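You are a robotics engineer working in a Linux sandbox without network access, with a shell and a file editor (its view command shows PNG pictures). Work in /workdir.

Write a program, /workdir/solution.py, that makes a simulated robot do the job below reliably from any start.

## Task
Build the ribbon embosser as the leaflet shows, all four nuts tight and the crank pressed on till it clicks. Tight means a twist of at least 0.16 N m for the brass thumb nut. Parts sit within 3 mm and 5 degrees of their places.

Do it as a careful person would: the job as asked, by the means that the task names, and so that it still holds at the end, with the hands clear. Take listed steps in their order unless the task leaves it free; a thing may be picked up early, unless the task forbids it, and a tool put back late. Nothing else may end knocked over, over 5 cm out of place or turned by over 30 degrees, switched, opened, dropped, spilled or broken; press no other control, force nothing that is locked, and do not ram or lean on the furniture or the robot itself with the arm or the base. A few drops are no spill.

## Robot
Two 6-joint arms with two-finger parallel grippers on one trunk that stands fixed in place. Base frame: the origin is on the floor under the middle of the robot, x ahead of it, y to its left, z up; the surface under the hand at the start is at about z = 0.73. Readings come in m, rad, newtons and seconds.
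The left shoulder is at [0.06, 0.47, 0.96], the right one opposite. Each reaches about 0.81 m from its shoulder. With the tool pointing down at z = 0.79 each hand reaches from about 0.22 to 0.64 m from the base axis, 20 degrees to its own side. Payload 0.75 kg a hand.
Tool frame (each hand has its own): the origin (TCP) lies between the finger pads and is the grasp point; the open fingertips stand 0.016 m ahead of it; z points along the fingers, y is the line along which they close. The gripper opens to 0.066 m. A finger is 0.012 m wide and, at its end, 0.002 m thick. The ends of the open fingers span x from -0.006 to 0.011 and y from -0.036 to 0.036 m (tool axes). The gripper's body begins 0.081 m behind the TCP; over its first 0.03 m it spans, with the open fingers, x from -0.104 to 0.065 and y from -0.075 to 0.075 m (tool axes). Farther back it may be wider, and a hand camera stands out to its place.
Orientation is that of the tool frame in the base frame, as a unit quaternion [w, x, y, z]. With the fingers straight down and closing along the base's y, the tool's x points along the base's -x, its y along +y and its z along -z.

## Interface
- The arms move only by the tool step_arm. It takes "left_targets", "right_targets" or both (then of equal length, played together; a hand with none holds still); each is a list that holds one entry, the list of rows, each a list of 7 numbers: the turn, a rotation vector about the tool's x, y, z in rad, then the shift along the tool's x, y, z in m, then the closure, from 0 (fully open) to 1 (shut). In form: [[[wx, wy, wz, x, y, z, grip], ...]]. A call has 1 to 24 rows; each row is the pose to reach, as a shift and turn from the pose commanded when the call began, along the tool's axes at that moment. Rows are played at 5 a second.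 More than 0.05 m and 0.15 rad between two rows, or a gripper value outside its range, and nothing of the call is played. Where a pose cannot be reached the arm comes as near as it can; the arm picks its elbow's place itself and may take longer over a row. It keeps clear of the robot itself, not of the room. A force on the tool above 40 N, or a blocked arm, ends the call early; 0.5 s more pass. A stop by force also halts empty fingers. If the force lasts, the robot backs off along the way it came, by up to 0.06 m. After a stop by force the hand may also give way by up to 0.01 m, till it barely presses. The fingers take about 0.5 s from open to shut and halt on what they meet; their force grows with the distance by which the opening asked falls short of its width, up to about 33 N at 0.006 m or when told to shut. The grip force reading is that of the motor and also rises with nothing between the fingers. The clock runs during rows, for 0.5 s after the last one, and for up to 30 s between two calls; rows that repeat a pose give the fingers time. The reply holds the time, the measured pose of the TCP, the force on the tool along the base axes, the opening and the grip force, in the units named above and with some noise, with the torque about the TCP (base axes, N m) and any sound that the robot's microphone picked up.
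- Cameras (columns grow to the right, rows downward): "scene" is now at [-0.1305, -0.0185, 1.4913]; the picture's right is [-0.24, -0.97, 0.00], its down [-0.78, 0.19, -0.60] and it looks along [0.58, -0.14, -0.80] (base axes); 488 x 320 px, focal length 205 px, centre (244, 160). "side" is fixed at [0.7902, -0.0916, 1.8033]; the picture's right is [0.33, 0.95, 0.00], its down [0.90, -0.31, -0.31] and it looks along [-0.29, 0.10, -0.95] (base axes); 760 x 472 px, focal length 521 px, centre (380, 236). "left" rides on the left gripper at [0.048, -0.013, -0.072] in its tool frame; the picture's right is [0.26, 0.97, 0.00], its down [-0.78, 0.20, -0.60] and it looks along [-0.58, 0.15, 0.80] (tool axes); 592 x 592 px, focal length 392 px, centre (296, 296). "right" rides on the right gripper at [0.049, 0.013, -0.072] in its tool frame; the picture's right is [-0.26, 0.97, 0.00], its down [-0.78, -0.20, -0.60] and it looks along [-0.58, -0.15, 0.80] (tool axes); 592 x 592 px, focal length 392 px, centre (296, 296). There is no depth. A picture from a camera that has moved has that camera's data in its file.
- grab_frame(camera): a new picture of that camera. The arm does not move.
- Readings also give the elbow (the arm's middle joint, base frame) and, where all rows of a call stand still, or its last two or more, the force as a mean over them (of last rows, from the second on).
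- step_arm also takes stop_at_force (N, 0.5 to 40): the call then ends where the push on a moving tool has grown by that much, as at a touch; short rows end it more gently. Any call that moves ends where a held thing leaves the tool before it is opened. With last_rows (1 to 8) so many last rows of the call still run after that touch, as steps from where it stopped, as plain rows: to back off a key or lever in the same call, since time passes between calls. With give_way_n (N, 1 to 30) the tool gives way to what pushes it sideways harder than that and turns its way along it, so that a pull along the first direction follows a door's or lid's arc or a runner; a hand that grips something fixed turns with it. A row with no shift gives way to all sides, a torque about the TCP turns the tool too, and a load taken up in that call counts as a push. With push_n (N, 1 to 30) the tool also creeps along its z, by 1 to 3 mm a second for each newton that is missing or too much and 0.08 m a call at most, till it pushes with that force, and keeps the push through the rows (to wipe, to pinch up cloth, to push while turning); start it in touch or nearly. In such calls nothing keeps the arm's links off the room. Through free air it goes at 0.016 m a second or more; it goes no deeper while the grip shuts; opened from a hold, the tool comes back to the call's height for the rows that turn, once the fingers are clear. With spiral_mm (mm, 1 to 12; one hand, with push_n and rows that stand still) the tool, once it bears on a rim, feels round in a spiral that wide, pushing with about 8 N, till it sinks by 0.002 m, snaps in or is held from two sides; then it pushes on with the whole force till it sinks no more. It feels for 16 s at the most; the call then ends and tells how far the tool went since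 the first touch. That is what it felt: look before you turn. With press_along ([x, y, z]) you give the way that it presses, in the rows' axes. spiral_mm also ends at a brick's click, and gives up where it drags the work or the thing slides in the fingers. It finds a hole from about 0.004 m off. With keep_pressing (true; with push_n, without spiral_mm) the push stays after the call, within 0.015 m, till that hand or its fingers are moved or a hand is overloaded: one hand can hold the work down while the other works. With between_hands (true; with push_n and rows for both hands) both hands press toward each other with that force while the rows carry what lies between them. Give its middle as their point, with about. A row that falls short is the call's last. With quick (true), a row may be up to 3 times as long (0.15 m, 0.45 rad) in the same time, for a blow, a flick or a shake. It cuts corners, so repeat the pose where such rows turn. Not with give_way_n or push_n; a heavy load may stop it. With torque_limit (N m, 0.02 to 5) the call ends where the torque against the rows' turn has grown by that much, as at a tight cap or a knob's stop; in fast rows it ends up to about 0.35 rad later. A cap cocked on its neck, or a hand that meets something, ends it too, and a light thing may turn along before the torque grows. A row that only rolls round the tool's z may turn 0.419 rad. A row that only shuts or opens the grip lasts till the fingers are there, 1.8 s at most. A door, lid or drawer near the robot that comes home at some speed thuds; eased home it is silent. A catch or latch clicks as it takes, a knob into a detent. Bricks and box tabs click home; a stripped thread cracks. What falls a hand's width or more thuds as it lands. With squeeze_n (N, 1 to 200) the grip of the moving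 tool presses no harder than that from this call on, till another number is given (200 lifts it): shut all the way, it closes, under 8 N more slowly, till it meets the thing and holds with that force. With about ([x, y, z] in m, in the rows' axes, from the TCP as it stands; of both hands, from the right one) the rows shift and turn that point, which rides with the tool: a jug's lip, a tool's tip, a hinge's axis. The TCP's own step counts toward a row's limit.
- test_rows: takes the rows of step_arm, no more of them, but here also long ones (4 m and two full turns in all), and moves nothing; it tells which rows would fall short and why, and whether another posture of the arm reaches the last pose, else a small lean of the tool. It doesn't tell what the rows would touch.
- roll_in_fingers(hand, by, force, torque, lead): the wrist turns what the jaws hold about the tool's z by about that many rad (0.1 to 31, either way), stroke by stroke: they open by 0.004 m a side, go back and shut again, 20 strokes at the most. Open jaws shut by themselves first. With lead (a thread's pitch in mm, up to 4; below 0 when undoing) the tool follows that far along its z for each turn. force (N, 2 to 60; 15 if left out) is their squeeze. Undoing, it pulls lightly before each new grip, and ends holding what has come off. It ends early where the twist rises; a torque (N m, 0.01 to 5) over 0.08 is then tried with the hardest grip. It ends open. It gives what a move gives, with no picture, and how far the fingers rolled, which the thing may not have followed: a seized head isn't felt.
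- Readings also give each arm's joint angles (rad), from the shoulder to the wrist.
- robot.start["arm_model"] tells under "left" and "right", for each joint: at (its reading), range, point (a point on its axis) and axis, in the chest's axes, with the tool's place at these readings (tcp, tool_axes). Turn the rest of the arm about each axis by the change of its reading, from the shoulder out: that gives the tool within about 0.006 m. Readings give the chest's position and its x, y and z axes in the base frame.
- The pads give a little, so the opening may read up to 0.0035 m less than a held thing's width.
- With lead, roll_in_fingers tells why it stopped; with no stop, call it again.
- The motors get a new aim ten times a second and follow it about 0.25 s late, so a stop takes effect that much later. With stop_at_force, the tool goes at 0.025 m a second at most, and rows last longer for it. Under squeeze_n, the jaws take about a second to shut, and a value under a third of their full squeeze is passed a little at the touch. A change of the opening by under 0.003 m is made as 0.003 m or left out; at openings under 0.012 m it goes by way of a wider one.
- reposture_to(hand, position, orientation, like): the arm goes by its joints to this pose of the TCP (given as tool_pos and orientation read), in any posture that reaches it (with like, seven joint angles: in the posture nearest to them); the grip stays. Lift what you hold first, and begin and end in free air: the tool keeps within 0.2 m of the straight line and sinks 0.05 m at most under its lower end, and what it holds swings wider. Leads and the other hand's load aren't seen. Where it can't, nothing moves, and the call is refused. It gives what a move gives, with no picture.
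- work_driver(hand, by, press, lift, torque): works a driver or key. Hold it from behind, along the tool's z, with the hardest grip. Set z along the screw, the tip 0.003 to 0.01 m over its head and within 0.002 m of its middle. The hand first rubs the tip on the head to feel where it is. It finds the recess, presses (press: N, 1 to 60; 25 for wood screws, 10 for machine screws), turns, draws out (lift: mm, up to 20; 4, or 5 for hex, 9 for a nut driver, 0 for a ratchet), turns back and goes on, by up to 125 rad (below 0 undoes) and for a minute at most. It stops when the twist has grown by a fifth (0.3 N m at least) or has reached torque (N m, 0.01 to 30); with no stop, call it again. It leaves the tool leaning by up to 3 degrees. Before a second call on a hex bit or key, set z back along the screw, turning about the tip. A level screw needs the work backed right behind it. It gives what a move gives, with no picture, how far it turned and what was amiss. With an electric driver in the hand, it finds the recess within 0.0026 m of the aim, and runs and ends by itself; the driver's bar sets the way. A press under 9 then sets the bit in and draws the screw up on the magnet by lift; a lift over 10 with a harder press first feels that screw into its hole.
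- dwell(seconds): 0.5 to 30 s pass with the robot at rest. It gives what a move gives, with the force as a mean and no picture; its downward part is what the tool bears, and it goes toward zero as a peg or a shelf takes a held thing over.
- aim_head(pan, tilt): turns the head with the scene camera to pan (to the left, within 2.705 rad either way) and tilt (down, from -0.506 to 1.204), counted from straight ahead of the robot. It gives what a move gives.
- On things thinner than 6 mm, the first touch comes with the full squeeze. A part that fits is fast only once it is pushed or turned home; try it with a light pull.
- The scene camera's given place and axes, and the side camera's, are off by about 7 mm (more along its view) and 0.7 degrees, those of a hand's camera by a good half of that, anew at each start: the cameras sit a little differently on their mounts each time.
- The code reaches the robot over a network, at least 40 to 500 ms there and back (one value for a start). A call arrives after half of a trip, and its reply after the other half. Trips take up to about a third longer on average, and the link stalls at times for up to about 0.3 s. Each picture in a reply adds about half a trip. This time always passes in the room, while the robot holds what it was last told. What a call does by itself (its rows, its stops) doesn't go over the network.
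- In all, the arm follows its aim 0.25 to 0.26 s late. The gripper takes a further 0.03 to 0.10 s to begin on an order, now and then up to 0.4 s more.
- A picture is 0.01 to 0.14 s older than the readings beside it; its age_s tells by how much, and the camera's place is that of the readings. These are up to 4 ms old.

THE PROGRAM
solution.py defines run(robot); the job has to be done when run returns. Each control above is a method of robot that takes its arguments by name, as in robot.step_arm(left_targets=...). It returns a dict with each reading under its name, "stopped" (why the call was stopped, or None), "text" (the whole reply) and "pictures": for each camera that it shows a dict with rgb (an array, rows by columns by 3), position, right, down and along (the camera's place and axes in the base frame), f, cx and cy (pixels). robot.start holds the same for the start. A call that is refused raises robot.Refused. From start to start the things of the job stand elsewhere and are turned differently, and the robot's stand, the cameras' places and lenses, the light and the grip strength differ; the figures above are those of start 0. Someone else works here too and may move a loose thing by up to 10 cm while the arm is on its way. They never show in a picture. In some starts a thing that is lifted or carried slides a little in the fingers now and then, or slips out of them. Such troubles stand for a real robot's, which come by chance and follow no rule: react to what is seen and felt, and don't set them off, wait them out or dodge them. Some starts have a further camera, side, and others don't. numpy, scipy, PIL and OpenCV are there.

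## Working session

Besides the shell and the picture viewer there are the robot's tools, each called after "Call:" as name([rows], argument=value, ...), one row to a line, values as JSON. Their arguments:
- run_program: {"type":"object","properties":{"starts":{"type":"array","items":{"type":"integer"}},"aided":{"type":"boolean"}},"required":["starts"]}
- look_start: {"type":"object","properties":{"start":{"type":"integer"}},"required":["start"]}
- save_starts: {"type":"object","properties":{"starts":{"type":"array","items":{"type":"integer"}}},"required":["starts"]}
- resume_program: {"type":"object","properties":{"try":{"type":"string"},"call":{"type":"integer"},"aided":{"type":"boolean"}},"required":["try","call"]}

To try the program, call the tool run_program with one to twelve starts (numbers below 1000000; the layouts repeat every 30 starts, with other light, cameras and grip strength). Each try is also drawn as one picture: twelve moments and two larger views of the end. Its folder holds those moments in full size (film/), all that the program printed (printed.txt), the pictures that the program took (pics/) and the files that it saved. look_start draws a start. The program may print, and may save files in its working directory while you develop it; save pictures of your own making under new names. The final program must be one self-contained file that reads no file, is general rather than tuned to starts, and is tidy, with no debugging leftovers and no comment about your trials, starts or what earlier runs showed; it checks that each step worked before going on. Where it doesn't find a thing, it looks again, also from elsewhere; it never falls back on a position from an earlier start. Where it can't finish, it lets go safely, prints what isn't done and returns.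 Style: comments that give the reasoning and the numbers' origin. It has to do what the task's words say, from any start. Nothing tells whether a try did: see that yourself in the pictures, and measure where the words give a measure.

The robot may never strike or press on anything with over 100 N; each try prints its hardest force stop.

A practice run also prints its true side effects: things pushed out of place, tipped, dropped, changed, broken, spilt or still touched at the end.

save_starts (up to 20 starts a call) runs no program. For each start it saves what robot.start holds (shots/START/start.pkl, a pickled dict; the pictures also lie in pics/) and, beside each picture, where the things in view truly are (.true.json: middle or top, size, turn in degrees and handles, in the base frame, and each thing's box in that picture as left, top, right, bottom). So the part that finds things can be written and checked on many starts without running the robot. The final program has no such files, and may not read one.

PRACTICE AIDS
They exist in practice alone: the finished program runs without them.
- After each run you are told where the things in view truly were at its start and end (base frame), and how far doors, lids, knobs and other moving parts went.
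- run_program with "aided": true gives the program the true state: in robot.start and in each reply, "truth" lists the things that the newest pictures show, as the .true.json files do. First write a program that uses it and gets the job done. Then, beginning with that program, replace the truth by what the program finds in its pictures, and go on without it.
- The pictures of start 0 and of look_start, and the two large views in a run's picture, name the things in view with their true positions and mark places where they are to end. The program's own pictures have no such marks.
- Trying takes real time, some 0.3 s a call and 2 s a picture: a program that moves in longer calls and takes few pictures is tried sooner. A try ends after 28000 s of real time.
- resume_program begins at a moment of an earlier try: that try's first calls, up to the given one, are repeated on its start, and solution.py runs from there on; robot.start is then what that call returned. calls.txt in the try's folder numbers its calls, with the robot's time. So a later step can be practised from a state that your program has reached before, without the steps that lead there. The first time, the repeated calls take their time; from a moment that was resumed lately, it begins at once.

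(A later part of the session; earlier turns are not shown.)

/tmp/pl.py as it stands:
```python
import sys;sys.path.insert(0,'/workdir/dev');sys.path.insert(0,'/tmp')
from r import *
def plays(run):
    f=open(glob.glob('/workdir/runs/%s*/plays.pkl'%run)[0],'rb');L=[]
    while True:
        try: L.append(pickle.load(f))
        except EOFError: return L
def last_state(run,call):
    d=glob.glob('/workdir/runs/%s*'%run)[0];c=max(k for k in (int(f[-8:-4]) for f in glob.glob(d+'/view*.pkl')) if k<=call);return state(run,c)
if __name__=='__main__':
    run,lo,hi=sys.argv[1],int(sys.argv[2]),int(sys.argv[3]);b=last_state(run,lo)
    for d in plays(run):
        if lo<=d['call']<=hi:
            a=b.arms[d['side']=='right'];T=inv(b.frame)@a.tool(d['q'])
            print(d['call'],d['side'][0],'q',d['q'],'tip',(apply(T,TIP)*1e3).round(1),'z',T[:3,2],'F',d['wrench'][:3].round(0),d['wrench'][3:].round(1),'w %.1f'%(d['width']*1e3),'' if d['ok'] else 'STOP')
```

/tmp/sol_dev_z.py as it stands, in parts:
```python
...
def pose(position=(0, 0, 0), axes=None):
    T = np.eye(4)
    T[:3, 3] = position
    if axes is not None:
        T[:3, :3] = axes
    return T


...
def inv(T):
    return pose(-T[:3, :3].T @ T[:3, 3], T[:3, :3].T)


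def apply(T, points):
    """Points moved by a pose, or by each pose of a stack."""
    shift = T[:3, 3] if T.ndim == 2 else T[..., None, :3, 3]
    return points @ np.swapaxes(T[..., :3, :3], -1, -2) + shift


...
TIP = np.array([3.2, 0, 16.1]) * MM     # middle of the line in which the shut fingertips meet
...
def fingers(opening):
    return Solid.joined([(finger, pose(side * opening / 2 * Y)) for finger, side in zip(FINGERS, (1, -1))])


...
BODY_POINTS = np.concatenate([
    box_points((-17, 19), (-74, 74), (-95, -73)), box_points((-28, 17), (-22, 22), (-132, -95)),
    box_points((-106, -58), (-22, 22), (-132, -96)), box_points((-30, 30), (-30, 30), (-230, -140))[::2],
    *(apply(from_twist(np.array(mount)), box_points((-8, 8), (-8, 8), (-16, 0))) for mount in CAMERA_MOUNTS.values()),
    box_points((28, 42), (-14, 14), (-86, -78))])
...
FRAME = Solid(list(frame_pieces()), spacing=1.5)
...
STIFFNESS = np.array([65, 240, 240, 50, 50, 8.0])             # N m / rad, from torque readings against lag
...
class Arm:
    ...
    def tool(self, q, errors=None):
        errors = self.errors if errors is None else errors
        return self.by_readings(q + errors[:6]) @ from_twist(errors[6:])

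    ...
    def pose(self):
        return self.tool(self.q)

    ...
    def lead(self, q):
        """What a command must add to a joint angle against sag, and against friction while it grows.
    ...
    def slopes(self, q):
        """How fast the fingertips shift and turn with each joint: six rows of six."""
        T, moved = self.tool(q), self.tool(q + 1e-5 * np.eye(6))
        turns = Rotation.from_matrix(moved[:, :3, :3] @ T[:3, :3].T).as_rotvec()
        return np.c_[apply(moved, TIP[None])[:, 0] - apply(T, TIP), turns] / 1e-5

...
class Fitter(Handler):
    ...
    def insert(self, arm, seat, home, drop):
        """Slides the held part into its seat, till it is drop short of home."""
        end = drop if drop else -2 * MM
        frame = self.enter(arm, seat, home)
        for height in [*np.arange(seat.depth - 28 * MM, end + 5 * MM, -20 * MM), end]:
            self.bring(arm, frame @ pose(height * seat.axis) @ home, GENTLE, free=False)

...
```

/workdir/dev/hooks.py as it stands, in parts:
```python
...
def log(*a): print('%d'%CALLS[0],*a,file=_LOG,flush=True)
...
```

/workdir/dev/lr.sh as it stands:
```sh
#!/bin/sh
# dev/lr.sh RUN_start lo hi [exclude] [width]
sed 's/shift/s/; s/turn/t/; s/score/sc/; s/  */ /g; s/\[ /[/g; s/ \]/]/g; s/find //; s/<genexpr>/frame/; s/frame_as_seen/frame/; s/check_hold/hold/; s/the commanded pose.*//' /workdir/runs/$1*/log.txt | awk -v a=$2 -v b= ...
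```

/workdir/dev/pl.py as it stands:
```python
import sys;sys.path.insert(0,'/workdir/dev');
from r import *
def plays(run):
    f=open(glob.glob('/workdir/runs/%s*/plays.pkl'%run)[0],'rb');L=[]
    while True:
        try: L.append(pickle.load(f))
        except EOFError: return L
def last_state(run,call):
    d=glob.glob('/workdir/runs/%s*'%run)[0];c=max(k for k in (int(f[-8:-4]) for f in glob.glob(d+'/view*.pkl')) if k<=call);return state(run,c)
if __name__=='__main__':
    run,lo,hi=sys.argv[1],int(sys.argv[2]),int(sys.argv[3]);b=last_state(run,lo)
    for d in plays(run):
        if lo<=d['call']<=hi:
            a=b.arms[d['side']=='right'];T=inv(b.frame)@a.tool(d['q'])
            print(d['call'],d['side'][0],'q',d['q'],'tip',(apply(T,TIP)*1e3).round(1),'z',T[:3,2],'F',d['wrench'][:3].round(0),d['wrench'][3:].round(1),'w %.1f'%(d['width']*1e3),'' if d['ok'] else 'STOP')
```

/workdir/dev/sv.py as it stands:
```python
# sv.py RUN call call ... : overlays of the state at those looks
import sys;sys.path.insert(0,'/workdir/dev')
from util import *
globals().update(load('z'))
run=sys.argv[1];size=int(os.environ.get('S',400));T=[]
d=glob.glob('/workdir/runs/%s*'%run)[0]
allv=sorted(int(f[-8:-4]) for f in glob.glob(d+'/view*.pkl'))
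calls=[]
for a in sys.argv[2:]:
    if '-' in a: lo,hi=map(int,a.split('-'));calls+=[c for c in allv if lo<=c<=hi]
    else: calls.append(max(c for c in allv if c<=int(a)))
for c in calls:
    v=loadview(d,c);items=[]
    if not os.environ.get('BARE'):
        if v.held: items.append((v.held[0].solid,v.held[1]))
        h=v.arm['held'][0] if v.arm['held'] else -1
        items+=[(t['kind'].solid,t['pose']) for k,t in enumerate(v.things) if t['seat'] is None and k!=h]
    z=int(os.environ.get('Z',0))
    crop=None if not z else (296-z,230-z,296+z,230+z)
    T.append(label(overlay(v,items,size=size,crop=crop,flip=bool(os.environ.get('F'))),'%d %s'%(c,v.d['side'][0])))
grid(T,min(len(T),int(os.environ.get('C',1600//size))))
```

```bash
cd /workdir && dev/lr.sh 031_start327 263 280 "frame sc" 150; python3 dev/pl.py 031_start327 270 278 | cut -c1-170; python3 dev/pl.py 031_start327 292 298 | cut -c1-170;  python3 dev/pl.py 031_start322 232 238 | cut -c1-170; S=400 python3 dev/sv.py 031_start327 264-274 286-296
```

```text
263 HOME? 0.77 n 121 [0.2 0.37 0.4] [-0.19 0.21 -0.07]
263 DONE right black bearing t 624
263 SAVED job 263
263 PLAN brass pattern roller [78.68 210.32 15.13] left grip 17 [-185.51 7.92 16.13]
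266 refit sc 0.68 n 300 s [-0.53 0.16 0.55] t [0.12 -0.03 -0.2]
268 refit sc 0.64 n 287 s [0.24 0.09 -0.05] t [0.01 -0. 0.05]
272 grip width 33.3 force 33.1 miss [1.36 -0.6 -0.49] lean 37
274 hold sc 0.64 n 251 s [0.3 0.42 -1.11] t [-0.1 -0. -0.01]
274 hold sc 0.64 n 252 s [0.33 0.44 -1.2] t [-0.28 -0.03 -0.06]
275 TROUBLE the left arm: stopped in row 4 (left hand): the force on the tool passed its limit at 40 N (the readings are from after the stop); 
276 grip width 33.3 force 32.8 miss [-2.47 2.5 1.74] lean 34
270 l q [-0.52  1.14  0.8  -0.45  0.64 -1.7 ] tip [ 79.2 226.9  11.8] z [ 0.33 -0.5  -0.8 ] F [-16.   9.   5.] [ 0.1 -0.   0. ] w 40.0 
271 l q [-0.52  1.14  0.8  -0.45  0.64 -1.71] tip [ 79.3 226.8  11.8] z [ 0.33 -0.5  -0.8 ] F [-15.   8.   5.] [ 0.1 -0.1 -0. ] w 40.0 
272 l q [-0.52  1.14  0.8  -0.45  0.64 -1.71] tip [ 79.3 226.7  11.6] z [ 0.33 -0.5  -0.8 ] F [-16.   9.   5.] [ 0.1 -0.2  0.1] w 33.3 
273 l q [-0.52  1.11  0.83 -0.43  0.67 -1.72] tip [ 73.7 231.2  17.6] z [ 0.31 -0.49 -0.82] F [  9.  -4. -12.] [-0.1 -0.2  0.2] w 33.3 
275 l q [-0.5   1.04  0.96 -0.46  0.66 -1.67] tip [ 58.6 246.7  18.4] z [ 0.28 -0.48 -0.83] F [-2.  1.  0.] [ 0.1 -0.1 -0. ] w 33.3 STOP
276 l q [-0.51  1.03  0.96 -0.46  0.66 -1.68] tip [ 60.1 245.2  21.8] z [ 0.28 -0.48 -0.83] F [ 9. -4. -8.] [ 0.1  0.3 -0.1] w 33.3 
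277 l q [-0.52  1.13  0.79 -0.44  0.65 -1.71] tip [ 82.9 225.4  21.1] z [ 0.34 -0.5  -0.8 ] F [-18.  10.   2.] [ 0.2  0.1 -0.1] w 33.3 
278 l q [-0.52  1.13  0.77 -0.44  0.65 -1.71] tip [ 86.  222.7  28. ] z [ 0.35 -0.51 -0.79] F [-17.   9.   4.] [-0.  -0.3  0. ] w 54.3 
292 l q [-0.53  1.1   0.84 -0.44  0.64  1.42] tip [ 76.1 229.1  20.3] z [ 0.33 -0.5  -0.8 ] F [-15.   9.   4.] [-0.1 -0.1  0.1] w 40.0 
293 l q [-0.53  1.15  0.76 -0.42  0.66  1.39] tip [ 80.3 222.8  11.9] z [ 0.33 -0.5  -0.8 ] F [-18.  11.   4.] [-0.2 -0.2  0.1] w 40.0 
294 l q [-0.54  1.16  0.75 -0.41  0.66  1.38] tip [ 80.6 222.6  11.7] z [ 0.33 -0.5  -0.8 ] F [-18.  11.   4.] [-0.3 -0.2  0.1] w 33.3 
295 l q [-0.53  1.14  0.77 -0.39  0.7   1.36] tip [ 75.7 226.5  16. ] z [ 0.31 -0.49 -0.82] F [ 21. -12. -15.] [-0.2 -0.2  0.2] w 33.3 
297 l q [-0.52  1.05  0.93 -0.42  0.66  1.41] tip [ 62.  245.2  18.7] z [ 0.29 -0.47 -0.83] F [-17.  10.   1.] [-0.1 -0.2  0.1] w 33.3 STOP
298 l q [-0.52  1.05  0.93 -0.42  0.65  1.4 ] tip [ 64.2 243.9  20.6] z [ 0.3  -0.47 -0.83] F [-4.  2. -5.] [ 0.2  0.2 -0.1] w 33.3 
232 l q [-0.38  1.11  0.71  0.1   1.17 -2.  ] tip [ 81.2 213.2   8.6] z [ 0.13 -0.   -0.99] F [-18.   7.   2.] [ 0.  -0.2 -0. ] w 52.4 
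233 l q [-0.38  1.11  0.72  0.1   1.17 -2.  ] tip [ 80.3 213.1   6.9] z [ 0.13 -0.01 -0.99] F [22. -9. -7.] [-0.  -0.2 -0. ] w 52.4 
234 l q [-0.38  1.11  0.73  0.09  1.17 -2.  ] tip [ 79.5 213.    6.9] z [ 0.13 -0.01 -0.99] F [16. -6. -1.] [-0.  -0.1 -0. ] w 33.4 
235 l q [-0.37  1.1   0.71  0.09  1.22 -1.99] tip [ 78.  213.7  21.2] z [ 0.11 -0.01 -0.99] F [  4.  -2. -12.] [-0.  -0.2  0. ] w 33.4 
237 l q [-0.41  1.1   0.71  0.14  1.21 -2.06] tip [ 75.5 204.2  21.4] z [ 0.13  0.03 -0.99] F [-14.   6.  -2.] [ 0.  -0.2 -0.1] w 33.4 STOP
238 l q [-0.42  1.1   0.71  0.13  1.21 -2.06] tip [ 72.7 198.   20.8] z [ 0.13  0.03 -0.99] F [ 15.  -7. -10.] [0.1 0.2 0. ] w 33.4 
```

View /tmp/a.png

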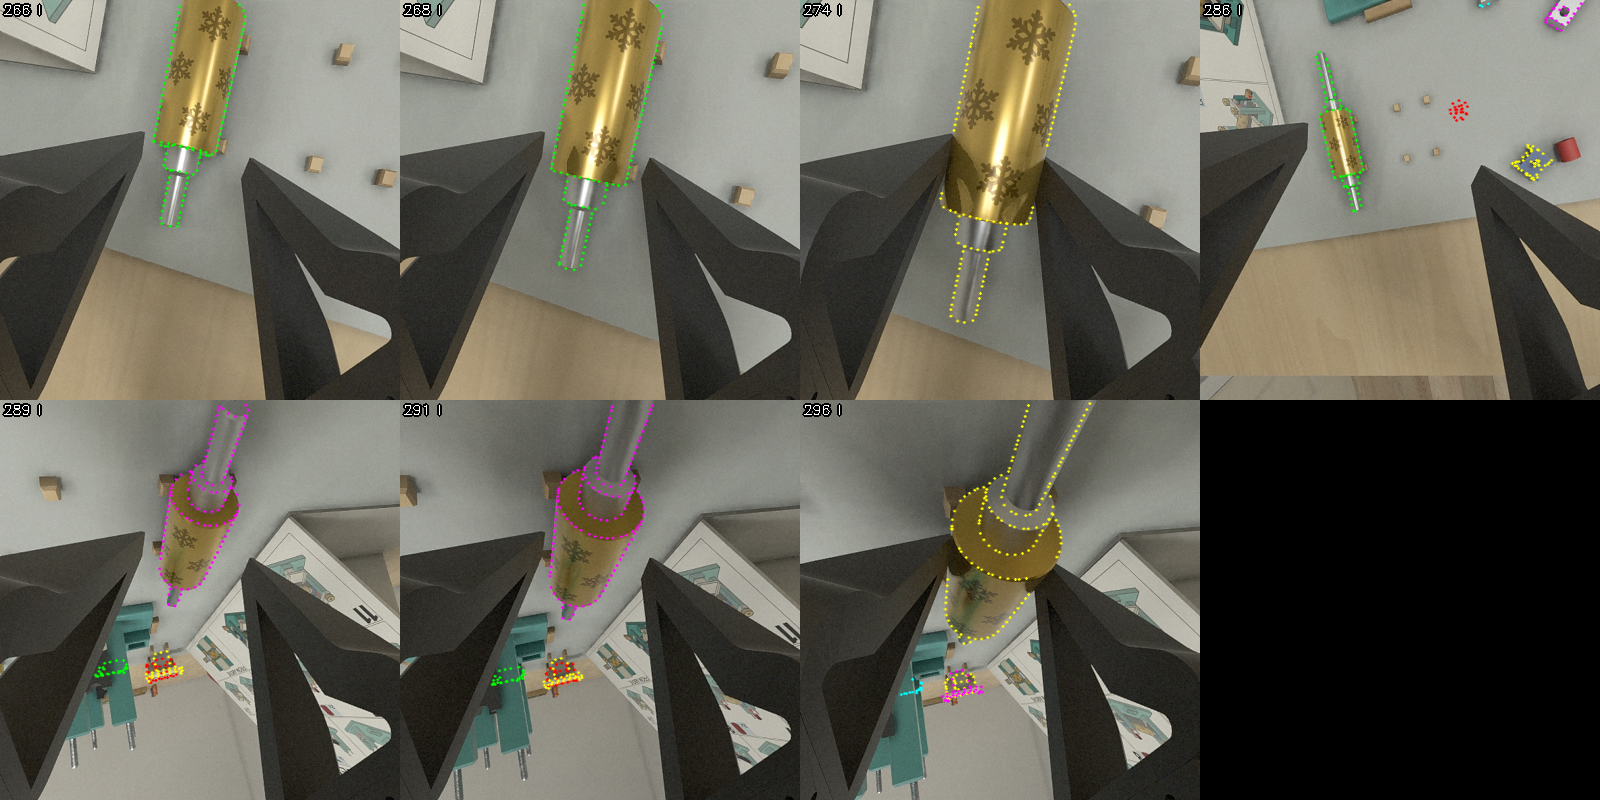

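```bash
cd /workdir && cat > dev/load1.py <<'EOF'
import sys;sys.path.insert(0,'/workdir/dev')
from pl import *
res={}
for s in (300,302,305,306,313,317,320,322,326,327):
    run='031_start%d'%s;b=last_state(run,100);cur=None;plans=[]
    for l in open('/workdir/runs/%s/log.txt'%run):
        w=l.split()
        if len(w)>3 and w[1]=='PLAN': plans.append((int(w[0]),' '.join(w[2:4])))
    for d in plays(run):
        a=b.arms[d['side']=='right'];a.trim=0*a.trim
        if not d['ok'] or np.abs(d['aim']-d['q']).max()>0.03: continue
        name=[n for c,n in plans if c<=d['call']]
        name=name[-1] if name and d['held'] else 'none'
        z=apply(inv(b.frame)@a.tool(d['q']),TIP)[2]
        if z<0.145: continue
        sag,fr=a.lead(d['q']);r=d['command']-d['q']-sag-d['push']*fr
        g=a.slopes(d['q'])[:,2]/STIFFNESS
        res.setdefault(name,[]).append((r[1:3]@g[1:3]/(g[1:3]@g[1:3]),r[4]/g[4] if abs(g[4])>1e-3 else np.nan))
for k,v in res.items(): v=np.array(v);print(k,len(v),np.nanmedian(v,0),np.nanstd(v,0))
EOF
OMP_NUM_THREADS=1 python3 dev/load1.py
```

```text
none 970 [0.56 0.37] [2.3  3.29]
black middle 1 [0.76 2.74] [0. 0.]
red spring 5 [-5.43 -5.86] [0.7  3.83]
bridge bar 28 [1.17 2.54] [1.65 3.94]
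thumb nut 45 [ 1.52 -0.63] [1.24 3.66]
white lower 1 [-5.22   nan] [ 0. nan]
feed table 2 [ 0.86 -0.74] [5.09 0.46]/workdir/dev/load1.py:19: RuntimeWarning: All-NaN slice encountered
  for k,v in res.items(): v=np.array(v);print(k,len(v),np.nanmedian(v,0),np.nanstd(v,0))
numpy/lib/_nanfunctions_impl.py:2015: RuntimeWarning: Degrees of freedom <= 0 for slice.
  var = nanvar(a, axis=axis, dtype=dtype, out=out, ddof=ddof,
```

```bash
cd /workdir && sed -i "s/if z<0.145: continue/if z<0.145 and not (d['held'] and ('brass' in name or 'plain' in name) and (z>0.11 or (z>0.017 and abs(apply(inv(b.frame)@a.tool(d['q']),TIP)[1])>0.1))): continue/; s/>0.03: continue/>0.05: continue/" dev/load1.py && OMP_NUM_THREADS=1 python3 dev/load1.py 2>/dev/null
```

```text
none 973 [0.56 0.37] [2.33 3.29]
black plain 39 [2.01 1.63] [1.74 3.07]
black middle 1 [0.76 2.74] [0. 0.]
brass pattern 57 [3.09 2.02] [3.48 4.03]
red spring 5 [-5.43 -5.86] [0.7  3.83]
bridge bar 28 [1.17 2.54] [1.65 3.94]
thumb nut 45 [ 1.52 -0.63] [1.24 3.66]
white lower 1 [-5.22   nan] [ 0. nan]
feed table 2 [ 0.86 -0.74] [5.09 0.46]
```

```bash
cd /workdir && cat > dev/load2.py <<'EOF'
import sys;sys.path.insert(0,'/workdir/dev')
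from pl import *
np.set_printoptions(precision=1,suppress=True,linewidth=200)
for s in (300,302,305,306,313,317,320,322,326,327):
    run='031_start%d'%s;b=last_state(run,100);plans=[]
    for l in open('/workdir/runs/%s/log.txt'%run):
        w=l.split()
        if len(w)>3 and w[1]=='PLAN': plans.append((int(w[0]),' '.join(w[2:4])))
    P=plays(run)
    for p0,p1,d in zip(P,P[1:],P[2:]):
        name=[n for c,n in plans if c<=d['call']]
        if name and ('brass' in name[-1]) and d['held'] and p1['held'] and not p0['held']:
            a=b.arms[d['side']=='right'];F=lambda q:apply(a.tool(q),TIP)*1e3
            print(s,d['call'],'rise',F(d['q'])-F(p1['q']),'aim',F(d['aim'])-F(p1['q']),'aim-q',(d['aim']-d['q'])*1e3,'cmd-q',(d['command']-d['q'])*1e3,'before',(p1['command']-p1['q'])*1e3,d['push'][1:3],(a.slopes(d['q'])[:,2]/STIFFNESS*1e3)[[1,2,4]])
EOF
OMP_NUM_THREADS=1 python3 dev/load2.py
```

```text
300 261 rise [-4.   2.7 12.4] aim [ 0.  -0.  24.5] aim-q [ -0.2 -16.3  -4.2  -5.6  -1.5   5.1] cmd-q [  0.  -53.1 -13.9   2.2   2.1  -3.9] before [ -2.7 -11.2  -8.7   5.8  -3.9  -2.8] [-1. -1.] [-2.6 -1.5 -1.8]
302 240 rise [-0.7  0.7 17.7] aim [-0.   0.  24.5] aim-q [  0.5 -14.1   5.3  -3.4   0.5  -1.2] cmd-q [ -1.9 -48.4 -17.3   1.7   5.3  -5.7] before [ -2.2  -8.1 -11.9  -0.9  -4.    1.6] [-1. -1.] [-2.5 -1.3 -0.8]
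305 236 rise [-2.5  2.9 15.2] aim [ 0.  -0.  24.5] aim-q [ -1.4 -19.2   4.8  -2.6  -7.7   1.2] cmd-q [  0.4 -51.5 -11.4  -0.2  -3.6   2. ] before [  2.2 -32.2  -5.6   0.5  -6.7   4.3] [-1. -1.] [-2.3 -1.2 -0.4]
306 251 rise [-4.6  2.8 15.7] aim [ 0.  -0.  24.5] aim-q [ -0.3  -9.7 -12.6  -2.5   3.   -0.5] cmd-q [ -3.  -47.6 -21.5  -0.7   2.4  -5.3] before [-3.5 -6.6 -2.4 -1.1 -1.8 -6.5] [-1. -1.] [-2.2 -1.1  0.4]
313 255 rise [-2.   3.6 13.8] aim [ 0.  -0.  24.5] aim-q [ -4.3 -21.   11.9   4.1 -15.9  -8.4] cmd-q [ -1.5 -55.9 -11.3   2.6  -5.5  -1.7] before [  0.8  -7.4 -13.3   3.3   0.6   5.1] [-1.  -0.9] [-2.7 -1.5 -1.7]
317 289 rise [-3.3  1.7 12.8] aim [ 0.  -0.  24.5] aim-q [ -0.5 -20.    4.5   0.6  -7.5   1.4] cmd-q [  1.3 -53.7 -20.7   0.5  -0.4   1.8] before [  0.5  -7.4 -16.8   5.1   0.5  -2.2] [-1. -1.] [-2.6 -1.5 -1.7]
320 285 rise [-2.9  2.4 13.8] aim [-0.   0.  24.5] aim-q [ -0.8 -20.1   6.   -2.   -8.3   3.8] cmd-q [ -2.8 -55.2  -7.6   1.6  -6.2   0.3] before [-2.1 -9.7 -5.5 -0.5  2.5 -1.5] [-1. -1.] [-2.5 -1.4 -0.8]
322 235 rise [-1.5  0.8 14.3] aim [ 0.   0.  24.5] aim-q [ -1.8 -23.1  12.8   4.5  -3.7  -5. ] cmd-q [  1.1 -61.7  -6.    3.   -2.6  -5.8] before [  2.4 -46.1   6.2   1.   -4.   -0.2] [-1. -1.] [-2.5 -1.3 -0.5]
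322 257 rise [-3.   0.2 17. ] aim [ 0.  -0.  24.5] aim-q [ -0.2 -14.5   5.1   3.6  -8.1  -4.9] cmd-q [ -1.2 -57.5  -6.    2.4  -6.5  -3.5] before [ -1.4 -10.3  -7.1  -6.2  -7.8   4.3] [-1. -1.] [-2.6 -1.4 -0.7]
322 278 rise [-5.   2.9 11.9] aim [ 0.   0.  24.5] aim-q [ -1.2 -13.7 -13.2  -0.8   2.8  -2.1] cmd-q [ -1.3 -51.7 -24.2   3.7   6.1  -0.9] before [  0.4  -6.  -17.3   4.3   3.   -1.2] [-1. -1.] [-2.6 -1.3 -0.5]
326 232 rise [-4.7  5.  14.7] aim [-0.   0.  24.5] aim-q [ -2.8 -13.4  -8.7  -2.8  -4.    0.9] cmd-q [ -0.7 -48.1 -15.1  -2.4   0.8   1.8] before [  0.4 -12.3   4.1   2.6  -1.9  -1.2] [-1. -1.] [-2.2 -1.2 -0.4]
327 273 rise [-5.6  4.5  5.9] aim [ 0.   0.  24.5] aim-q [ -2.1 -19.8 -13.3   2.9   1.5  -7.4] cmd-q [ -4.4 -58.2 -14.4  -1.4   1.2  -5. ] before [ -4.8  -6.3 -21.2   4.8   0.3 -10.2] [-1.  1.] [-2.9 -1.6 -1.8]
327 295 rise [-4.9  3.9  4.2] aim [-0.   0.  24.5] aim-q [ -0.9 -27.5  -2.5  -2.6  -0.5   6.2] cmd-q [ -3.7 -66.6  -5.2  -6.3  -4.    6.1] before [ -1.6 -14.9   0.9 -13.8 -10.4  13.8] [-1.  1.] [-2.9 -1.6 -1.9]
327 316 rise [-3.7  4.4  3.8] aim [ 0.   0.  24.5] aim-q [ -2.3 -27.7  -5.6   1.4   7.7   1.7] cmd-q [ -3.8 -68.6  -9.4  -0.8   5.7   4.7] before [ -2.8  -9.1 -14.7  -0.1   2.5  -2.3] [-1.  1.] [-2.9 -1.6 -1.9]
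327 338 rise [-3.8  3.9  3.1] aim [-3.8  3.9  3.1] aim-q [0. 0. 0. 0. 0. 0.] cmd-q [  1.1 -26.8  -3.6  -9.6  -6.5   6. ] before [ -2.1 -14.8  -1.7  -5.8  -4.6   2.5] [-1.  1.] [-2.9 -1.6 -1.9]
```

```bash
cd /workdir && dev/lr.sh 031_start320 895 1130 "bring|hold sc|frame sc|fitted|take_stock|sight" 140 | head -90; python3 dev/pl.py 031_start320 962 990 | cut -c1-170
```

```text
895 TROUBLE the far feed table doesn't go in
897 grip width 10.5 force 30.0 miss [0.6 -1.56 1.29] lean 47
909 SURVEY 19 [('feed ta', 63, -383, 20, 5)]
909 PLAN feed table [101.8 -217.81 28.07] right grip 384 goal 1
911 refit sc 0.80 n 422 s [-0.93 -4.61 0.38] t [-0.08 -0.02 -0.34]
913 refit sc 0.68 n 479 s [-0.01 0.15 0.27] t [-0.03 -0.03 0.]
916 grip width 11.0 force 30.5 miss [0.67 0.26 -0.05] lean 50
919 FETCHED goal 1 drop 4.500000000000001 q [0.39 1.15 0.82 1.03 1.16 -0.11]
924 WATCH [2.53 4.13 26.37] lean [5.91 -6.34] yaw 0.3
926 WATCH [-2.68 0.41 17.04] lean [6.38 -5.98] yaw -0.2
931 WATCH [0.23 -0.55 8.56] lean [8.49 -10.84] yaw -0.7
933 WATCH [0.31 -1.37 19.47] lean [6.45 -6.53] yaw -0.1
935 WATCH [-2.02 2.84 20.42] lean [6.36 -6.73] yaw -0.1
940 WATCH [-0.12 2.44 10.86] lean [7.54 -10.86] yaw -0.8
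942 WATCH [0.99 -0.65 21.71] lean [6.01 -6.77] yaw -0.2
944 WATCH [-0.15 0.13 21.39] lean [6. -6.84] yaw -0.2
949 WATCH [1.51 -0.45 9.44] lean [6.46 -7.02] yaw -0.3
951 WATCH [2.15 1.12 22.61] lean [5.88 -6.95] yaw -0.4
953 WATCH [-3.36 2.64 20.79] lean [6.28 -6.93] yaw -0.2
958 WATCH [-0.47 3.16 10.88] lean [6.98 -12.62] yaw -1.4
960 WATCH [1.49 1.86 24.3] lean [5.25 -7.08] yaw 0.2
962 WATCH [-0.06 1.3 22.29] lean [5.15 -7.23] yaw 0.7
967 WATCH [0.3 -0.72 1.87] lean [4.94 -6.83] yaw 0.9
969 TROUBLE the right arm: stopped in row 5 (right hand): the force on the tool passed its limit at 40 N (the readings are from after the st
972 TROUBLE the right arm: stopped in row 3 (right hand): the force on the tool passed its limit at 40 N (the readings are from after the st
973 TROUBLE the right arm: stopped in row 3 (right hand): the force on the tool passed its limit at 40 N (the readings are from after the st
973 FAILED far feed table
974 TROUBLE the right arm: stopped in row 3 (right hand): the force on the tool passed its limit at 40 N (the readings are from after the st
974 SAVED job 974
974 PLAN feed table [63.34 -382.58 20.02] right grip 353 goal 1
978 refit sc 0.70 n 394 s [0.39 0.36 0.44] t [0.07 -0.32 0.03]
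980 refit sc 0.66 n 415 s [-0.2 0.04 0.27] t [0.04 -0.05 0.06]
983 grip width 11.0 force 30.3 miss [0.06 0.18 -0.86] lean 50
987 TROUBLE the right arm: stopped in row 24 (right hand): the force on the tool passed its limit at 40 N (the readings are from after the s
988 grip width 11.0 force 30.0 miss [-2.07 -0.2 1.58] lean 60
1000 SURVEY 19 [('feed ta', 63, -384, 20, 13)]
1000 PLAN feed table [63.3 -383.58 19.91] right grip 325 goal 1
1002 refit sc 0.67 n 471 s [0.47 0.4 0.37] t [0.14 -0.33 0.44]
1004 refit sc 0.61 n 520 s [0.13 0.18 0.21] t [-0.02 -0.05 -0.2]
1007 grip width 11.0 force 30.3 miss [0.01 0.76 -0.69] lean 50
1010 TROUBLE the right arm: stopped in row 5 (right hand): the held thing left the tool; 
1011 grip width 0.0 force 23.8 miss [0.27 0.12 0.] lean 50
1020 SURVEY 19 [('feed ta', 43, -354, 17, 17)]
1020 PLAN feed table [42.53 -354.48 16.55] right grip 484 [-170. 86. -0.6]
1022 refit sc 0.61 n 438 s [-0.22 -0.65 0.52] t [-0.1 -0.11 0.35]
1024 refit sc 0.53 n 454 s [0.03 -0.08 -0.06] t [0.12 0.12 -0.05]
1027 grip width 47.0 force 29.5 miss [0.11 -0.15 -0.62] lean 15
1036 PLAN feed table [-170. 86. 28.32] right grip 353 goal 1
1039 refit sc 0.74 n 398 s [0.88 0.4 1.46] t [0.15 0.04 0.01]
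1041 refit sc 0.71 n 411 s [0.03 -0.05 0.19] t [0.02 -0. 0.]
1044 grip width 11.0 force 30.0 miss [-0.61 0.52 -0.37] lean 51
1047 TROUBLE the right arm: stopped in row 9 (right hand): the held thing left the tool; 
1048 grip width 0.0 force 23.4 miss [-1.25 1.63 -0.02] lean 57
1053 HOME? 0.00 n 0 [0. -0. -0.] [0. 0. 0.]
1055 HOME? 0.30 n 501 [-7.77 -1.98 1.58] [1.99 -1.25 -0.21]
1058 HOME? 0.32 n 410 [-0.49 -5.78 2.14] [5.31 -0.39 -1.]
1060 HOME? 0.27 n 471 [3.46 -5.72 4.93] [-1.43 2.53 -2.28]
1065 SURVEY 19 [('feed ta', 49, -4, 43, 3), ('feed ta', -124, -19, 17, 5)]
1065 PLAN feed table [-123.83 -19.06 17.19] left grip 368 goal 1
1067 refit sc 0.67 n 340 s [0.93 1.4 0.47] t [0.49 0.02 0.07]
1069 refit sc 0.63 n 331 s [-0.01 0.01 0.35] t [0.05 0.02 0.03]
1073 grip width 11.2 force 30.5 miss [-1.76 -1.84 -0.16] lean 35
1077 FETCHED goal 1 drop 4.500000000000001 q [-1.02 0.82 1.63 2.35 0.58 -0.4]
1081 WATCH [2.84 -7.91 25.63] lean [-6.82 -2.93] yaw -1.3
1083 WATCH [1.89 -0.91 19.19] lean [-7.36 -4.55] yaw -1.4
1088 WATCH [1.29 -4.27 12.62] lean [-7. -0.39] yaw -1.1
1090 WATCH [1.8 -2.01 23.61] lean [-7.28 -4.13] yaw -1.2
1092 WATCH [-0.78 1.15 19.53] lean [-6.69 -4.91] yaw -1.5
1097 WATCH [3.46 -4.03 14.57] lean [-7.23 -3.82] yaw -0.8
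1099 WATCH [-0.83 -1.82 22.41] lean [-6.91 -4.66] yaw -1.6
1101 WATCH [-0.68 0.52 18.04] lean [-7.05 -5.01] yaw -1.4
1106 WATCH [2.2 -4.57 14.5] lean [-7.47 -3.7] yaw -0.7
1108 WATCH [-1.13 -0.72 21.52] lean [-7.03 -4.78] yaw -1.3
1110 WATCH [3.5 1.13 22.91] lean [-7.41 -4.77] yaw -1.4
1115 WATCH [2.92 -3.8 14.39] lean [-7.45 -3.56] yaw -1.0
1117 WATCH [0.89 -0.44 22.37] lean [-7.18 -4.62] yaw -1.2
1119 WATCH [0.18 0.33 20.83] lean [-7.12 -4.67] yaw -1.3
1124 WATCH [1.64 -4.75 14.25] lean [-7.55 -3.59] yaw -1.0
1125 TROUBLE the near feed table doesn't go in
1126 FAILED near feed table
1127 grip width 11.0 force 29.8 miss [-0.27 -0.32 -0.38] lean 64
963 r q [0.46 0.99 0.96 0.75 1.01 0.1 ] tip [ 57.2 -38.2  64. ] z [ 0.03  0.67 -0.74] F [4. 1. 5.] [-0.   0.4  0.1] w 10.0 
964 r q [0.46 1.   0.96 0.76 1.01 0.09] tip [ 57.4 -38.4  57.7] z [ 0.03  0.67 -0.74] F [-12.  -7.   6.] [-0.1  0.1  0.2] w 10.0 
965 r q [0.46 1.01 0.95 0.76 1.01 0.08] tip [ 57.3 -38.6  53.7] z [ 0.03  0.67 -0.74] F [-12.  -7.   4.] [0.  0.2 0. ] w 10.0 
966 r q [0.46 1.02 0.95 0.76 1.   0.08] tip [ 57.2 -38.6  49.2] z [ 0.03  0.67 -0.74] F [-6. -4.  4.] [-0.1  0.2  0.2] w 10.0 
968 r q [0.46 1.02 0.95 0.76 1.   0.08] tip [ 55.3 -36.5  48.2] z [ 0.02  0.67 -0.74] F [-14.  -7.   4.] [ 0.1 -0.2 -0.2] w 18.0 
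969 r q [0.46 1.01 0.97 0.76 1.   0.1 ] tip [ 53.2 -38.8  47.9] z [ 0.02  0.67 -0.74] F [-4. -1.  0.] [-0.2  0.4  0.2] w 18.2 STOP
971 l q [-0.03 -0.35  2.04 -0.03  1.47 -0.03] tip [-202.9  510.3  273.3] z [-0.01 -0.01 -1.  ] F [ 8. -2.  1.] [ 0.  -0.1  0. ] w 66.0 
972 r q [0.46 1.01 0.99 0.76 1.   0.11] tip [ 51.2 -40.5  47.7] z [ 0.02  0.67 -0.75] F [-11.  -5.   2.] [-0.   0.3  0.2] w 17.7 STOP
973 r q [0.45 0.99 1.02 0.77 0.99 0.11] tip [ 48.7 -44.5  48.1] z [ 0.02  0.67 -0.75] F [-11.  -5.   2.] [-0.1  0.1  0.2] w 18.0 STOP
974 r q [0.44 0.97 1.05 0.78 1.   0.12] tip [ 46.4 -50.5  52.2] z [ 0.01  0.67 -0.75] F [-11.  -4.   1.] [ 0.1 -0.1 -0.2] w 18.0 STOP
975 r q [0.37 0.79 1.17 0.76 1.07 0.08] tip [ 47.6 -93.8 115.4] z [ 0.03  0.67 -0.74] F [16.  6. -5.] [ 0.1 -0.1 -0.2] w 32.0 
977 r q [ 0.54  0.56  1.95 -1.38  0.88  0.55] tip [   3.2 -339.4   63. ] z [ 0.58 -0.51 -0.64] F [-2. -0.  3.] [-0.2 -0.  -0.2] w 32.0 
979 r q [ 0.48  0.62  1.9  -1.45  0.84  0.58] tip [  24.9 -353.2   48.2] z [ 0.59 -0.5  -0.63] F [-7. -2.  4.] [-0.2 -0.  -0.2] w 32.0 
981 r q [ 0.46  0.66  1.88 -1.49  0.82  0.6 ] tip [  32.5 -361.6   38.1] z [ 0.59 -0.5  -0.63] F [-7. -2.  5.] [-0.1 -0.  -0.2] w 32.0 
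982 r q [ 0.44  0.68  1.87 -1.51  0.8   0.62] tip [  38.  -367.4   30.8] z [ 0.59 -0.49 -0.64] F [-7. -2.  4.] [-0.1 -0.  -0.3] w 32.0 
983 r q [ 0.43  0.68  1.87 -1.51  0.8   0.61] tip [  38.6 -367.3   30.8] z [ 0.59 -0.49 -0.64] F [-7. -2.  5.] [-0.2 -0.  -0.2] w 11.0 
984 r q [ 0.43  0.63  1.88 -1.48  0.8   0.57] tip [  37.6 -369.7   46.7] z [ 0.59 -0.49 -0.64] F [ 5.  2. -9.] [ 0.2 -0.   0.2] w 11.0 
987 r q [0.54 0.53 1.81 1.6  0.71 2.27] tip [-44.4 -29.2 133.9] z [ 0.2   0.84 -0.5 ] F [1. 2. 1.] [-0.2 -0.1 -0.1] w 11.0 STOP
988 r q [0.54 0.53 1.81 1.59 0.7  2.29] tip [-42.6 -30.9 134.8] z [ 0.21  0.84 -0.51] F [ 5.  4. -6.] [-0.2 -0.1 -0. ] w 11.0 
989 r q [0.54 0.42 1.78 1.45 0.7  2.47] tip [-39.2 -33.  183.6] z [ 0.22  0.84 -0.5 ] F [ 1.  1. -8.] [ 0.   0.  -0.1] w 11.0 
```

```bash
cd /workdir && cat > dev/stuck1.py <<'EOF'
import sys;sys.path.insert(0,'/workdir/dev')
from pl import *
from scipy.spatial import cKDTree
np.set_printoptions(precision=1,suppress=True,linewidth=200)
run='031_start320';b=last_state(run,967);a=b.arms[1]
F=pose([-.003,-.0033,0])@b.frame
obs=[('frame',apply(F,FRAME.points))]+[(t.kind.name,apply(F@t.seat,t.kind.solid.points)) for t in b.things if t.seat is not None]
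th=a.held[0];obs.append(('table',apply(F@inv(b.frame)@th.pose,th.kind.solid.points)))
for d in plays(run):
    if 966<=d['call']<=974 and d['side']=='right':
        T=a.tool(d['q']);print(d['call'],'x',T[:3,0].round(2)*10,'cmd tip',apply(inv(b.frame)@a.tool(d['command']),TIP)*1e3)
        for nm,P in (('fing',fingers(d['width']).points),('body',BODY_POINTS)):
            W=apply(T,P);out=[]
            for n,O in obs:
                dist,k=cKDTree(O).query(W);i=dist.argmin()
                if dist[i]<0.005: print('    ',nm,n,'%.1f'%(dist[i]*1e3),'tool',P[i]*1e3,'at',apply(inv(F),O[k[i]])*1e3)
EOF
OMP_NUM_THREADS=1 python3 dev/stuck1.py; grep -E "^(969|972|973) " runs/031_start320/log.txt | cut -c1-600; S=590 python3 dev/sv.py 031_start320 962 967
```

```text
966 x [-10.    0.7   0.3] cmd tip [ 56.9 -32.5  56.4]
     fing thumb nut 3.3 tool [ 24.2  26.  -52.6] at [ 36.1 -60.4 119. ]
     fing bridge bar 4.8 tool [ 25.   12.1 -49.9] at [ 32.8 -68.4 107.8]
     fing table 0.3 tool [-9.8 16.5 -6.2] at [ 73.7 -39.2  76.2]
     body thumb nut 3.7 tool [ 46.2  20.5 -72.8] at [ 17.8 -72.7 130.1]
968 x [-10.    0.7   0.3] cmd tip [ 56.9 -32.5  56.4]
     fing frame 4.6 tool [ 25.   15.8 -47.1] at [ 31.9 -62.  105.8]
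     fing thumb nut 2.6 tool [ 24.2  27.1 -52.6] at [ 35.7 -58.3 119. ]
     fing bridge bar 3.6 tool [ 25.   15.6 -49.4] at [ 32.8 -63.5 107.8]
     fing table 1.8 tool [-9.6 11.2 -5.7] at [ 73.2 -40.   71.6]
     body thumb nut 3.2 tool [ 46.2  20.5 -72.8] at [ 17.8 -72.7 129.2]
969 x [-9.9  0.9  0.6] cmd tip [ 56.9 -34.6  64.6]
     fing frame 3.1 tool [ 24.9  15.4 -46.6] at [ 31.9 -63.5 105.8]
     fing thumb nut 1.0 tool [ 24.2  27.2 -52.6] at [ 36.  -59.3 119. ]
     fing bridge bar 2.1 tool [ 25.   15.6 -48.5] at [ 32.8 -65.4 107.8]
     fing table 0.3 tool [-7.3 10.6  0.8] at [ 67.2 -39.1  65.7]
972 x [-9.9  1.   0.7] cmd tip [ 55.  -36.3  64.3]
     fing frame 1.8 tool [ 24.9  15.1 -46.6] at [ 31.9 -64.9 105.8]
     fing thumb nut 0.3 tool [ 24.2  29.9 -52.6] at [ 35.9 -58.8 120.5]
     fing bridge bar 0.7 tool [ 25.   15.3 -48.5] at [ 32.8 -66.4 107.8]
     fing table 0.4 tool [11.3 10.5 -0. ] at [ 47.5 -39.1  67.5]
973 x [-9.9  1.2  0.9] cmd tip [ 52.4 -40.3  64.5]
     fing frame 0.5 tool [ 24.3  15.1 -44.8] at [ 31.9 -67.8 105.8]
     fing thumb nut 0.3 tool [ 22.7  32.9 -55.1] at [ 36.3 -62.  124.3]
     fing bridge bar 0.3 tool [ 24.2  19.6 -44.4] at [ 32.8 -64.4 107.8]
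     fing table 0.6 tool [ 0.5 20.2 -5.3] at [ 57.3 -40.5  77.5]
974 x [-9.9  1.3  1.1] cmd tip [ 50.2 -46.4  68.3]
     fing frame 2.6 tool [ 21.   14.6 -40.4] at [ 31.9 -70.  105. ]
     fing thumb nut 0.5 tool [ 25.   23.  -49.9] at [ 31.4 -71.7 119. ]
     fing bridge bar 0.4 tool [ 24.2  28.8 -44.4] at [ 32.8 -63.5 118.2]
     fing table 1.5 tool [ 9.4 14.   9.4] at [ 45.5 -39.1  67.6]
969   TEXT step_arm stopped in row 5 (right hand): the force on the tool passed its limit at 40 N (the readings are from after the stop); the commanded pose is now the measured one ['stopped in row 5 (right hand): the force on the tool passed its limit at 40 N (the readings are from after the stop); the commanded pose is now the measured one']
969 TROUBLE the right arm: stopped in row 5 (right hand): the force on the tool passed its limit at 40 N (the readings are from after the stop); the commanded pose is now the measured one
972   TEXT step_arm stopped in row 3 (right hand): the force on the tool passed its limit at 40 N (the readings are from after the stop); the commanded pose is now the measured one ['stopped in row 3 (right hand): the force on the tool passed its limit at 40 N (the readings are from after the stop); the commanded pose is now the measured one']
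972 TROUBLE the right arm: stopped in row 3 (right hand): the force on the tool passed its limit at 40 N (the readings are from after the stop); the commanded pose is now the measured one
973   TEXT step_arm stopped in row 3 (right hand): the force on the tool passed its limit at 40 N (the readings are from after the stop); the commanded pose is now the measured one ['stopped in row 3 (right hand): the force on the tool passed its limit at 40 N (the readings are from after the stop); the commanded pose is now the measured one']
973 TROUBLE the right arm: stopped in row 3 (right hand): the force on the tool passed its limit at 40 N (the readings are from after the stop); the commanded pose is now the measured one
973 TROUBLE the far feed table can't be fitted
973 FAILED far feed table
```

View /tmp/a.png

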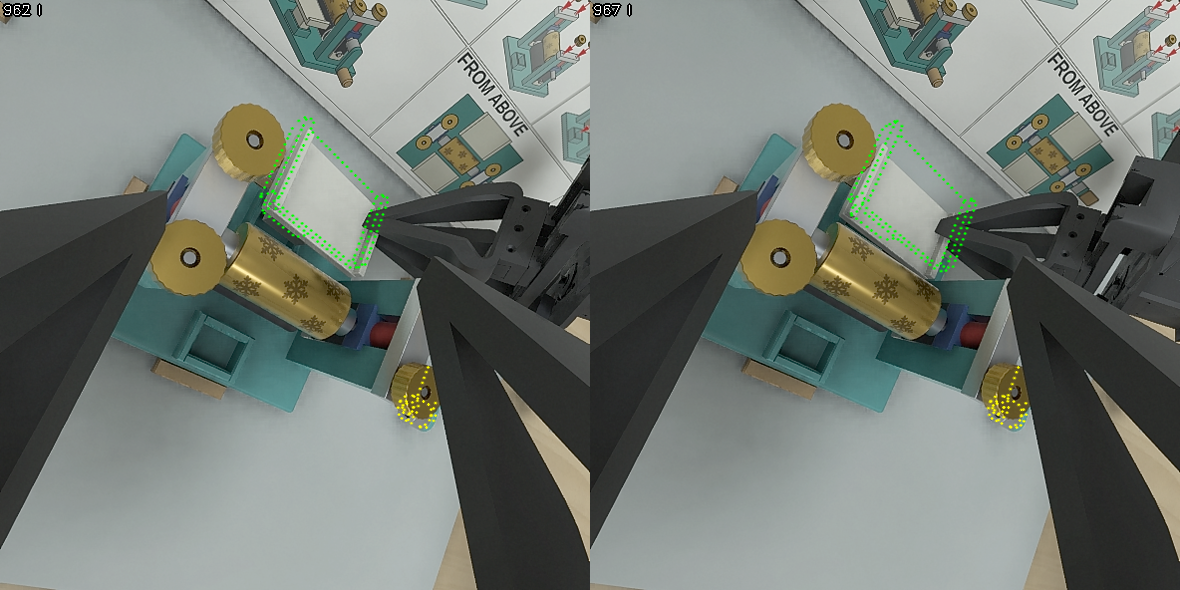

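```bash
cd /workdir && cat > dev/tabstat.py <<'EOF'
import re,sys,glob
for d in sorted(glob.glob('/workdir/runs/%s_*'%sys.argv[1])):
    line=''
    for l in open(d+'/log.txt'):
        w=l.replace('[',' ').replace(']',' ').split()
        if len(w)<2: continue
        if w[1]=='PLAN' and w[2]=='feed': line+=' P%s %s g%s%s'%(w[0],w[7][0],w[9],'' if w[10]=='goal' else 's')
        elif not line: continue
        elif w[1]=='FETCHED': line+=' F%s q2=%s'%(w[3],w[8])
        elif w[1]=='WATCH' and float(w[4])<15.5: line+=' (%.1f %.1f %.1f|%.0f %.0f)'%tuple(map(float,w[2:5]+w[6:8]))
        elif w[1]=='HOME?': line+=' H%s(%.1f %.1f %.1f)%.0f°'%(w[2][1:],*map(float,w[5:8]),(float(w[8])**2+float(w[9])**2)**.5)
        elif w[1]=='TROUBLE': line+=' X'
        elif w[1] in('DONE','FAILED'): print(d[-3:],w[2],line[:330]);line=''
EOF
python3 dev/tabstat.py 031 | grep -v ^320; dev/lr.sh 031_start313 905 916 "bring|frame sc" 140;  dev/lr.sh 031_start326 854 870 "bring|frame sc" 140; dev/lr.sh 031_start317 1060 1140 "bring|frame sc|hold sc|st \[|fitted" 140
```

```text
300 far  P1131 r g378 F5 q2=1.18 (0.6 0.7 5.7|6 -17) H.80(0.2 0.2 -0.3)0°
300 near  P1158 r g473s P1175 r g353 F1 q2=0.84 (1.0 0.7 4.6|-6 -8) H.86(-0.0 0.1 -0.5)0°
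302 far  P885 r g384 F1 q2=1.14 (1.1 -0.5 5.6|5 -6) H.74(0.6 -0.4 -0.8)0°
302 near  P910 r g489s P929 l g356 F0 q2=0.77 (0.6 -0.4 4.3|-7 6) H.87(-0.1 -0.0 -0.3)0°
305 far  P953 r g411 F2 q2=1.04 (-0.4 -1.5 5.2|6 12) H.64(2.7 4.3 3.5)13° H.81(3.5 5.0 3.5)14° H.71(4.1 4.7 3.4)13° H.83(2.7 5.2 3.7)13° H.66(0.6 0.6 -1.4)0°
305 near  P995 r g353 F3 q2=0.66 (1.0 0.5 7.6|-8 -14) H.78(-0.9 -4.2 3.4)10° H.74(-1.0 -4.2 3.9)10° H.67(-0.9 -4.6 3.7)11° H.68(-1.5 -4.2 3.5)10° H.78(-0.7 -0.6 -0.2)1°
306 far  P864 r g384 F1 q2=1.01 (1.9 0.3 9.9|7 -7) (2.2 3.2 11.0|7 -8) (0.6 -0.6 5.2|7 -7) H.84(0.2 -0.3 -0.1)0°
306 near  P908 r g490s P926 r g353 F1 q2=0.67 (0.9 0.4 4.9|-7 -9) H.81(-0.2 0.3 -0.7)1°
313 far  P897 r g405 F5 q2=1.15 X P953 r g405 F5 q2=1.17 (-0.1 -0.1 7.5|5 -16) H.82(-1.0 1.7 1.4)2°
313 near  P982 r g342 F1 q2=0.74 (0.7 0.3 7.1|-5 -10) H.88(0.0 0.0 -0.0)0°
317 far  P957 r g404 X P974 r g404 F1 q2=1.19 (0.6 0.0 4.7|6 -7) H.82(0.3 0.5 -0.8)0°
317 near  P999 r g363s P1016 l g356 F0 q2=0.84 (1.2 0.1 7.1|-7 7) H.91(-0.2 -0.2 -0.6)1°
326 far  P854 r g384 F1 q2=1.01 X P881 r g387 F2 q2=1.08 (1.6 -3.6 4.6|7 11) (0.9 -2.8 2.9|7 11) H.72(6.6 -0.8 4.2)12° H.81(4.4 3.2 3.4)11° H.78(4.2 3.7 3.3)12° H.79(6.5 -0.9 4.7)12° H.67(0.1 -0.5 -1.5)0°
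326 near  P932 r g340 F0 q2=0.66 (1.8 -1.2 5.6|-5 5) H.85(0.3 -0.5 -0.0)0°
906 hold sc 0.46 n 247 s [-0.29 0.15 0.43] t [-0.03 -0.5 0.38]
906 hold sc 0.62 n 250 s [0.06 0.2 0.55] t [0.27 -2.58 0.73]
909 FETCHED goal 5 drop 4.500000000000001 q [0.34 1.15 0.94 1.43 0.89 2.9]
910 hold sc 0.55 n 237 s [-0.3 0.61 -0.32] t [0.58 -0.04 0.26]
910 hold sc 0.71 n 244 s [-0.5 1.73 -0.8] t [1.2 0.56 0.79]
913 hold sc 0.56 n 296 s [0.12 -1.82 1.3] t [4.81 -0.41 -1.46]
913 hold sc 0.76 n 295 s [0.36 -1.36 -0.66] t [6.4 -0.53 -1.71]
913 WATCH [2.34 5.9 33.23] lean [4.98 -26.08] yaw -0.7
913 TROUBLE a straight move would leave the right arm's reach
915 grip width 10.0 force 29.9 miss [1.27 0.38 -0.07] lean 66
854 DONE near right nut t 2182
854 SAVED job 854
854 PLAN feed table [84.74 -209.42 28.07] right grip 384 goal 1
856 refit sc 0.71 n 454 s [5.3 -4.77 0.17] t [-0.06 -0.06 0.63]
858 refit sc 0.69 n 519 s [-0.21 -0.06 -0.08] t [-0.02 -0.01 0.14]
861 grip width 11.0 force 33.1 miss [-0.48 -0.84 -0.38] lean 50
863 hold sc 0.66 n 488 s [-0.22 0.33 -0.06] t [-0.14 0.28 -0.01]
863 hold sc 0.65 n 488 s [-0.27 0.35 0.03] t [-0.26 0.38 -0.04]
866 FETCHED goal 1 drop 4.500000000000001 q [0.5 1.01 1.12 1.22 0.94 -0.17]
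867 hold sc 0.25 n 148 s [0.02 -0.02 0.19] t [0.04 -0.03 0.07]
867 hold sc 0.25 n 147 s [1.14 1.37 -0.66] t [2.61 1.56 1.84]
867 TROUBLE the feed table isn't seen in the fingers
869 grip width 11.0 force 33.1 miss [-0.5 0.82 0.34] lean 57
1065 grip width 21.5 force 4.7 miss [3.02 -1.1 0.23] lean 24
1072 HOME? 0.42 n 360 [0.67 -4.81 -5.43] [7.41 -4.02 -2.24]
1078 grip width 17.9 force 26.4 miss [3.64 23.99 6.54] lean 56
1079 press [0. 0. 0.] tip [-27.23 -61.93 65.23] w 17.9 [2. 0.8 -2.6] [0.04 0.05 0.17]
1080 press [0. 5. 0.] tip [-27.09 -61.39 65.38] w 17.9 [-3.4 -8.9 -1.] [-0.15 -0.45 -0.34]
1081 press [0.1 10. 0.] tip [-26.78 -60.18 65.69] w 17.9 [-3.9 -14.4 -1.3] [-0.21 -0.51 -0.59]
1082 press [0. 0. 0.] tip [-26.82 -61.37 65.3] w 17.9 [-0.3 1.3 1.1] [-0.14 -0.07 -0.26]
1089 HOME? 0.13 n 341 [14.73 -14.02 2.13] [-0.51 -22.08 1.4]
1089 TROUBLE the crank isn't seen on its shaft
1091 HOME? 0.00 n 0 [-0. 0. -0.] [-0. 0. 0.]
1093 HOME? 0.11 n 404 [-15.84 2.6 2.7] [2.33 31.64 -1.69]
1095 HOME? 0.13 n 385 [-8.64 -1.15 -0.04] [0.07 5.85 0.98]
1097 HOME? 0.17 n 333 [5.72 -1.26 1.58] [-1.92 -12.48 -0.46]
1101 SURVEY 19 [('crank', -15, -132, 10, 13)]
1101 PLAN crank [-14.72 -131.93 10.06] right grip 12 goal 5
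1104 refit sc 0.62 n 366 s [-0.07 0.12 -0.17] t [-0.29 -0.05 0.17]
1106 refit sc 0.59 n 390 s [-0.25 -0.09 -0.08] t [-0.05 -0.01 0.08]
1110 grip width 20.7 force 27.3 miss [-0.08 1.23 -1.25] lean 19
1113 FETCHED goal 5 drop 1.0 q [0.54 0.91 0.96 0.21 0.88 1.93]
1120 press [0. 2.5 -0.] tip [40.95 -129.43 76.48] w 20.7 [6.1 0.8 -3.3] [-0.16 -0.16 -0.03]
1122 grip width 21.5 force 4.8 miss [0.62 -0.05 -0.36] lean 24
1129 HOME? 0.67 n 369 [-1.86 -4.12 -2.82] [6.07 0.8 -0.49]
1134 TEXT step_arm None ['heard: snap']
1134 grip width 53.4 force 27.1 miss [1.22 4.56 -0.38] lean 55
1135 press [0. 0. 0.] tip [-14.31 -77.32 66.14] w 53.4 [0.9 0.4 -3.] [-0.13 -0.06 -0.08]
1140 HOME? 0.66 n 289 [-1.1 0.31 1.1] [0.14 -0.27 -0.71]
1140 DONE crank t 3064
1140 SAVED job 1140
```

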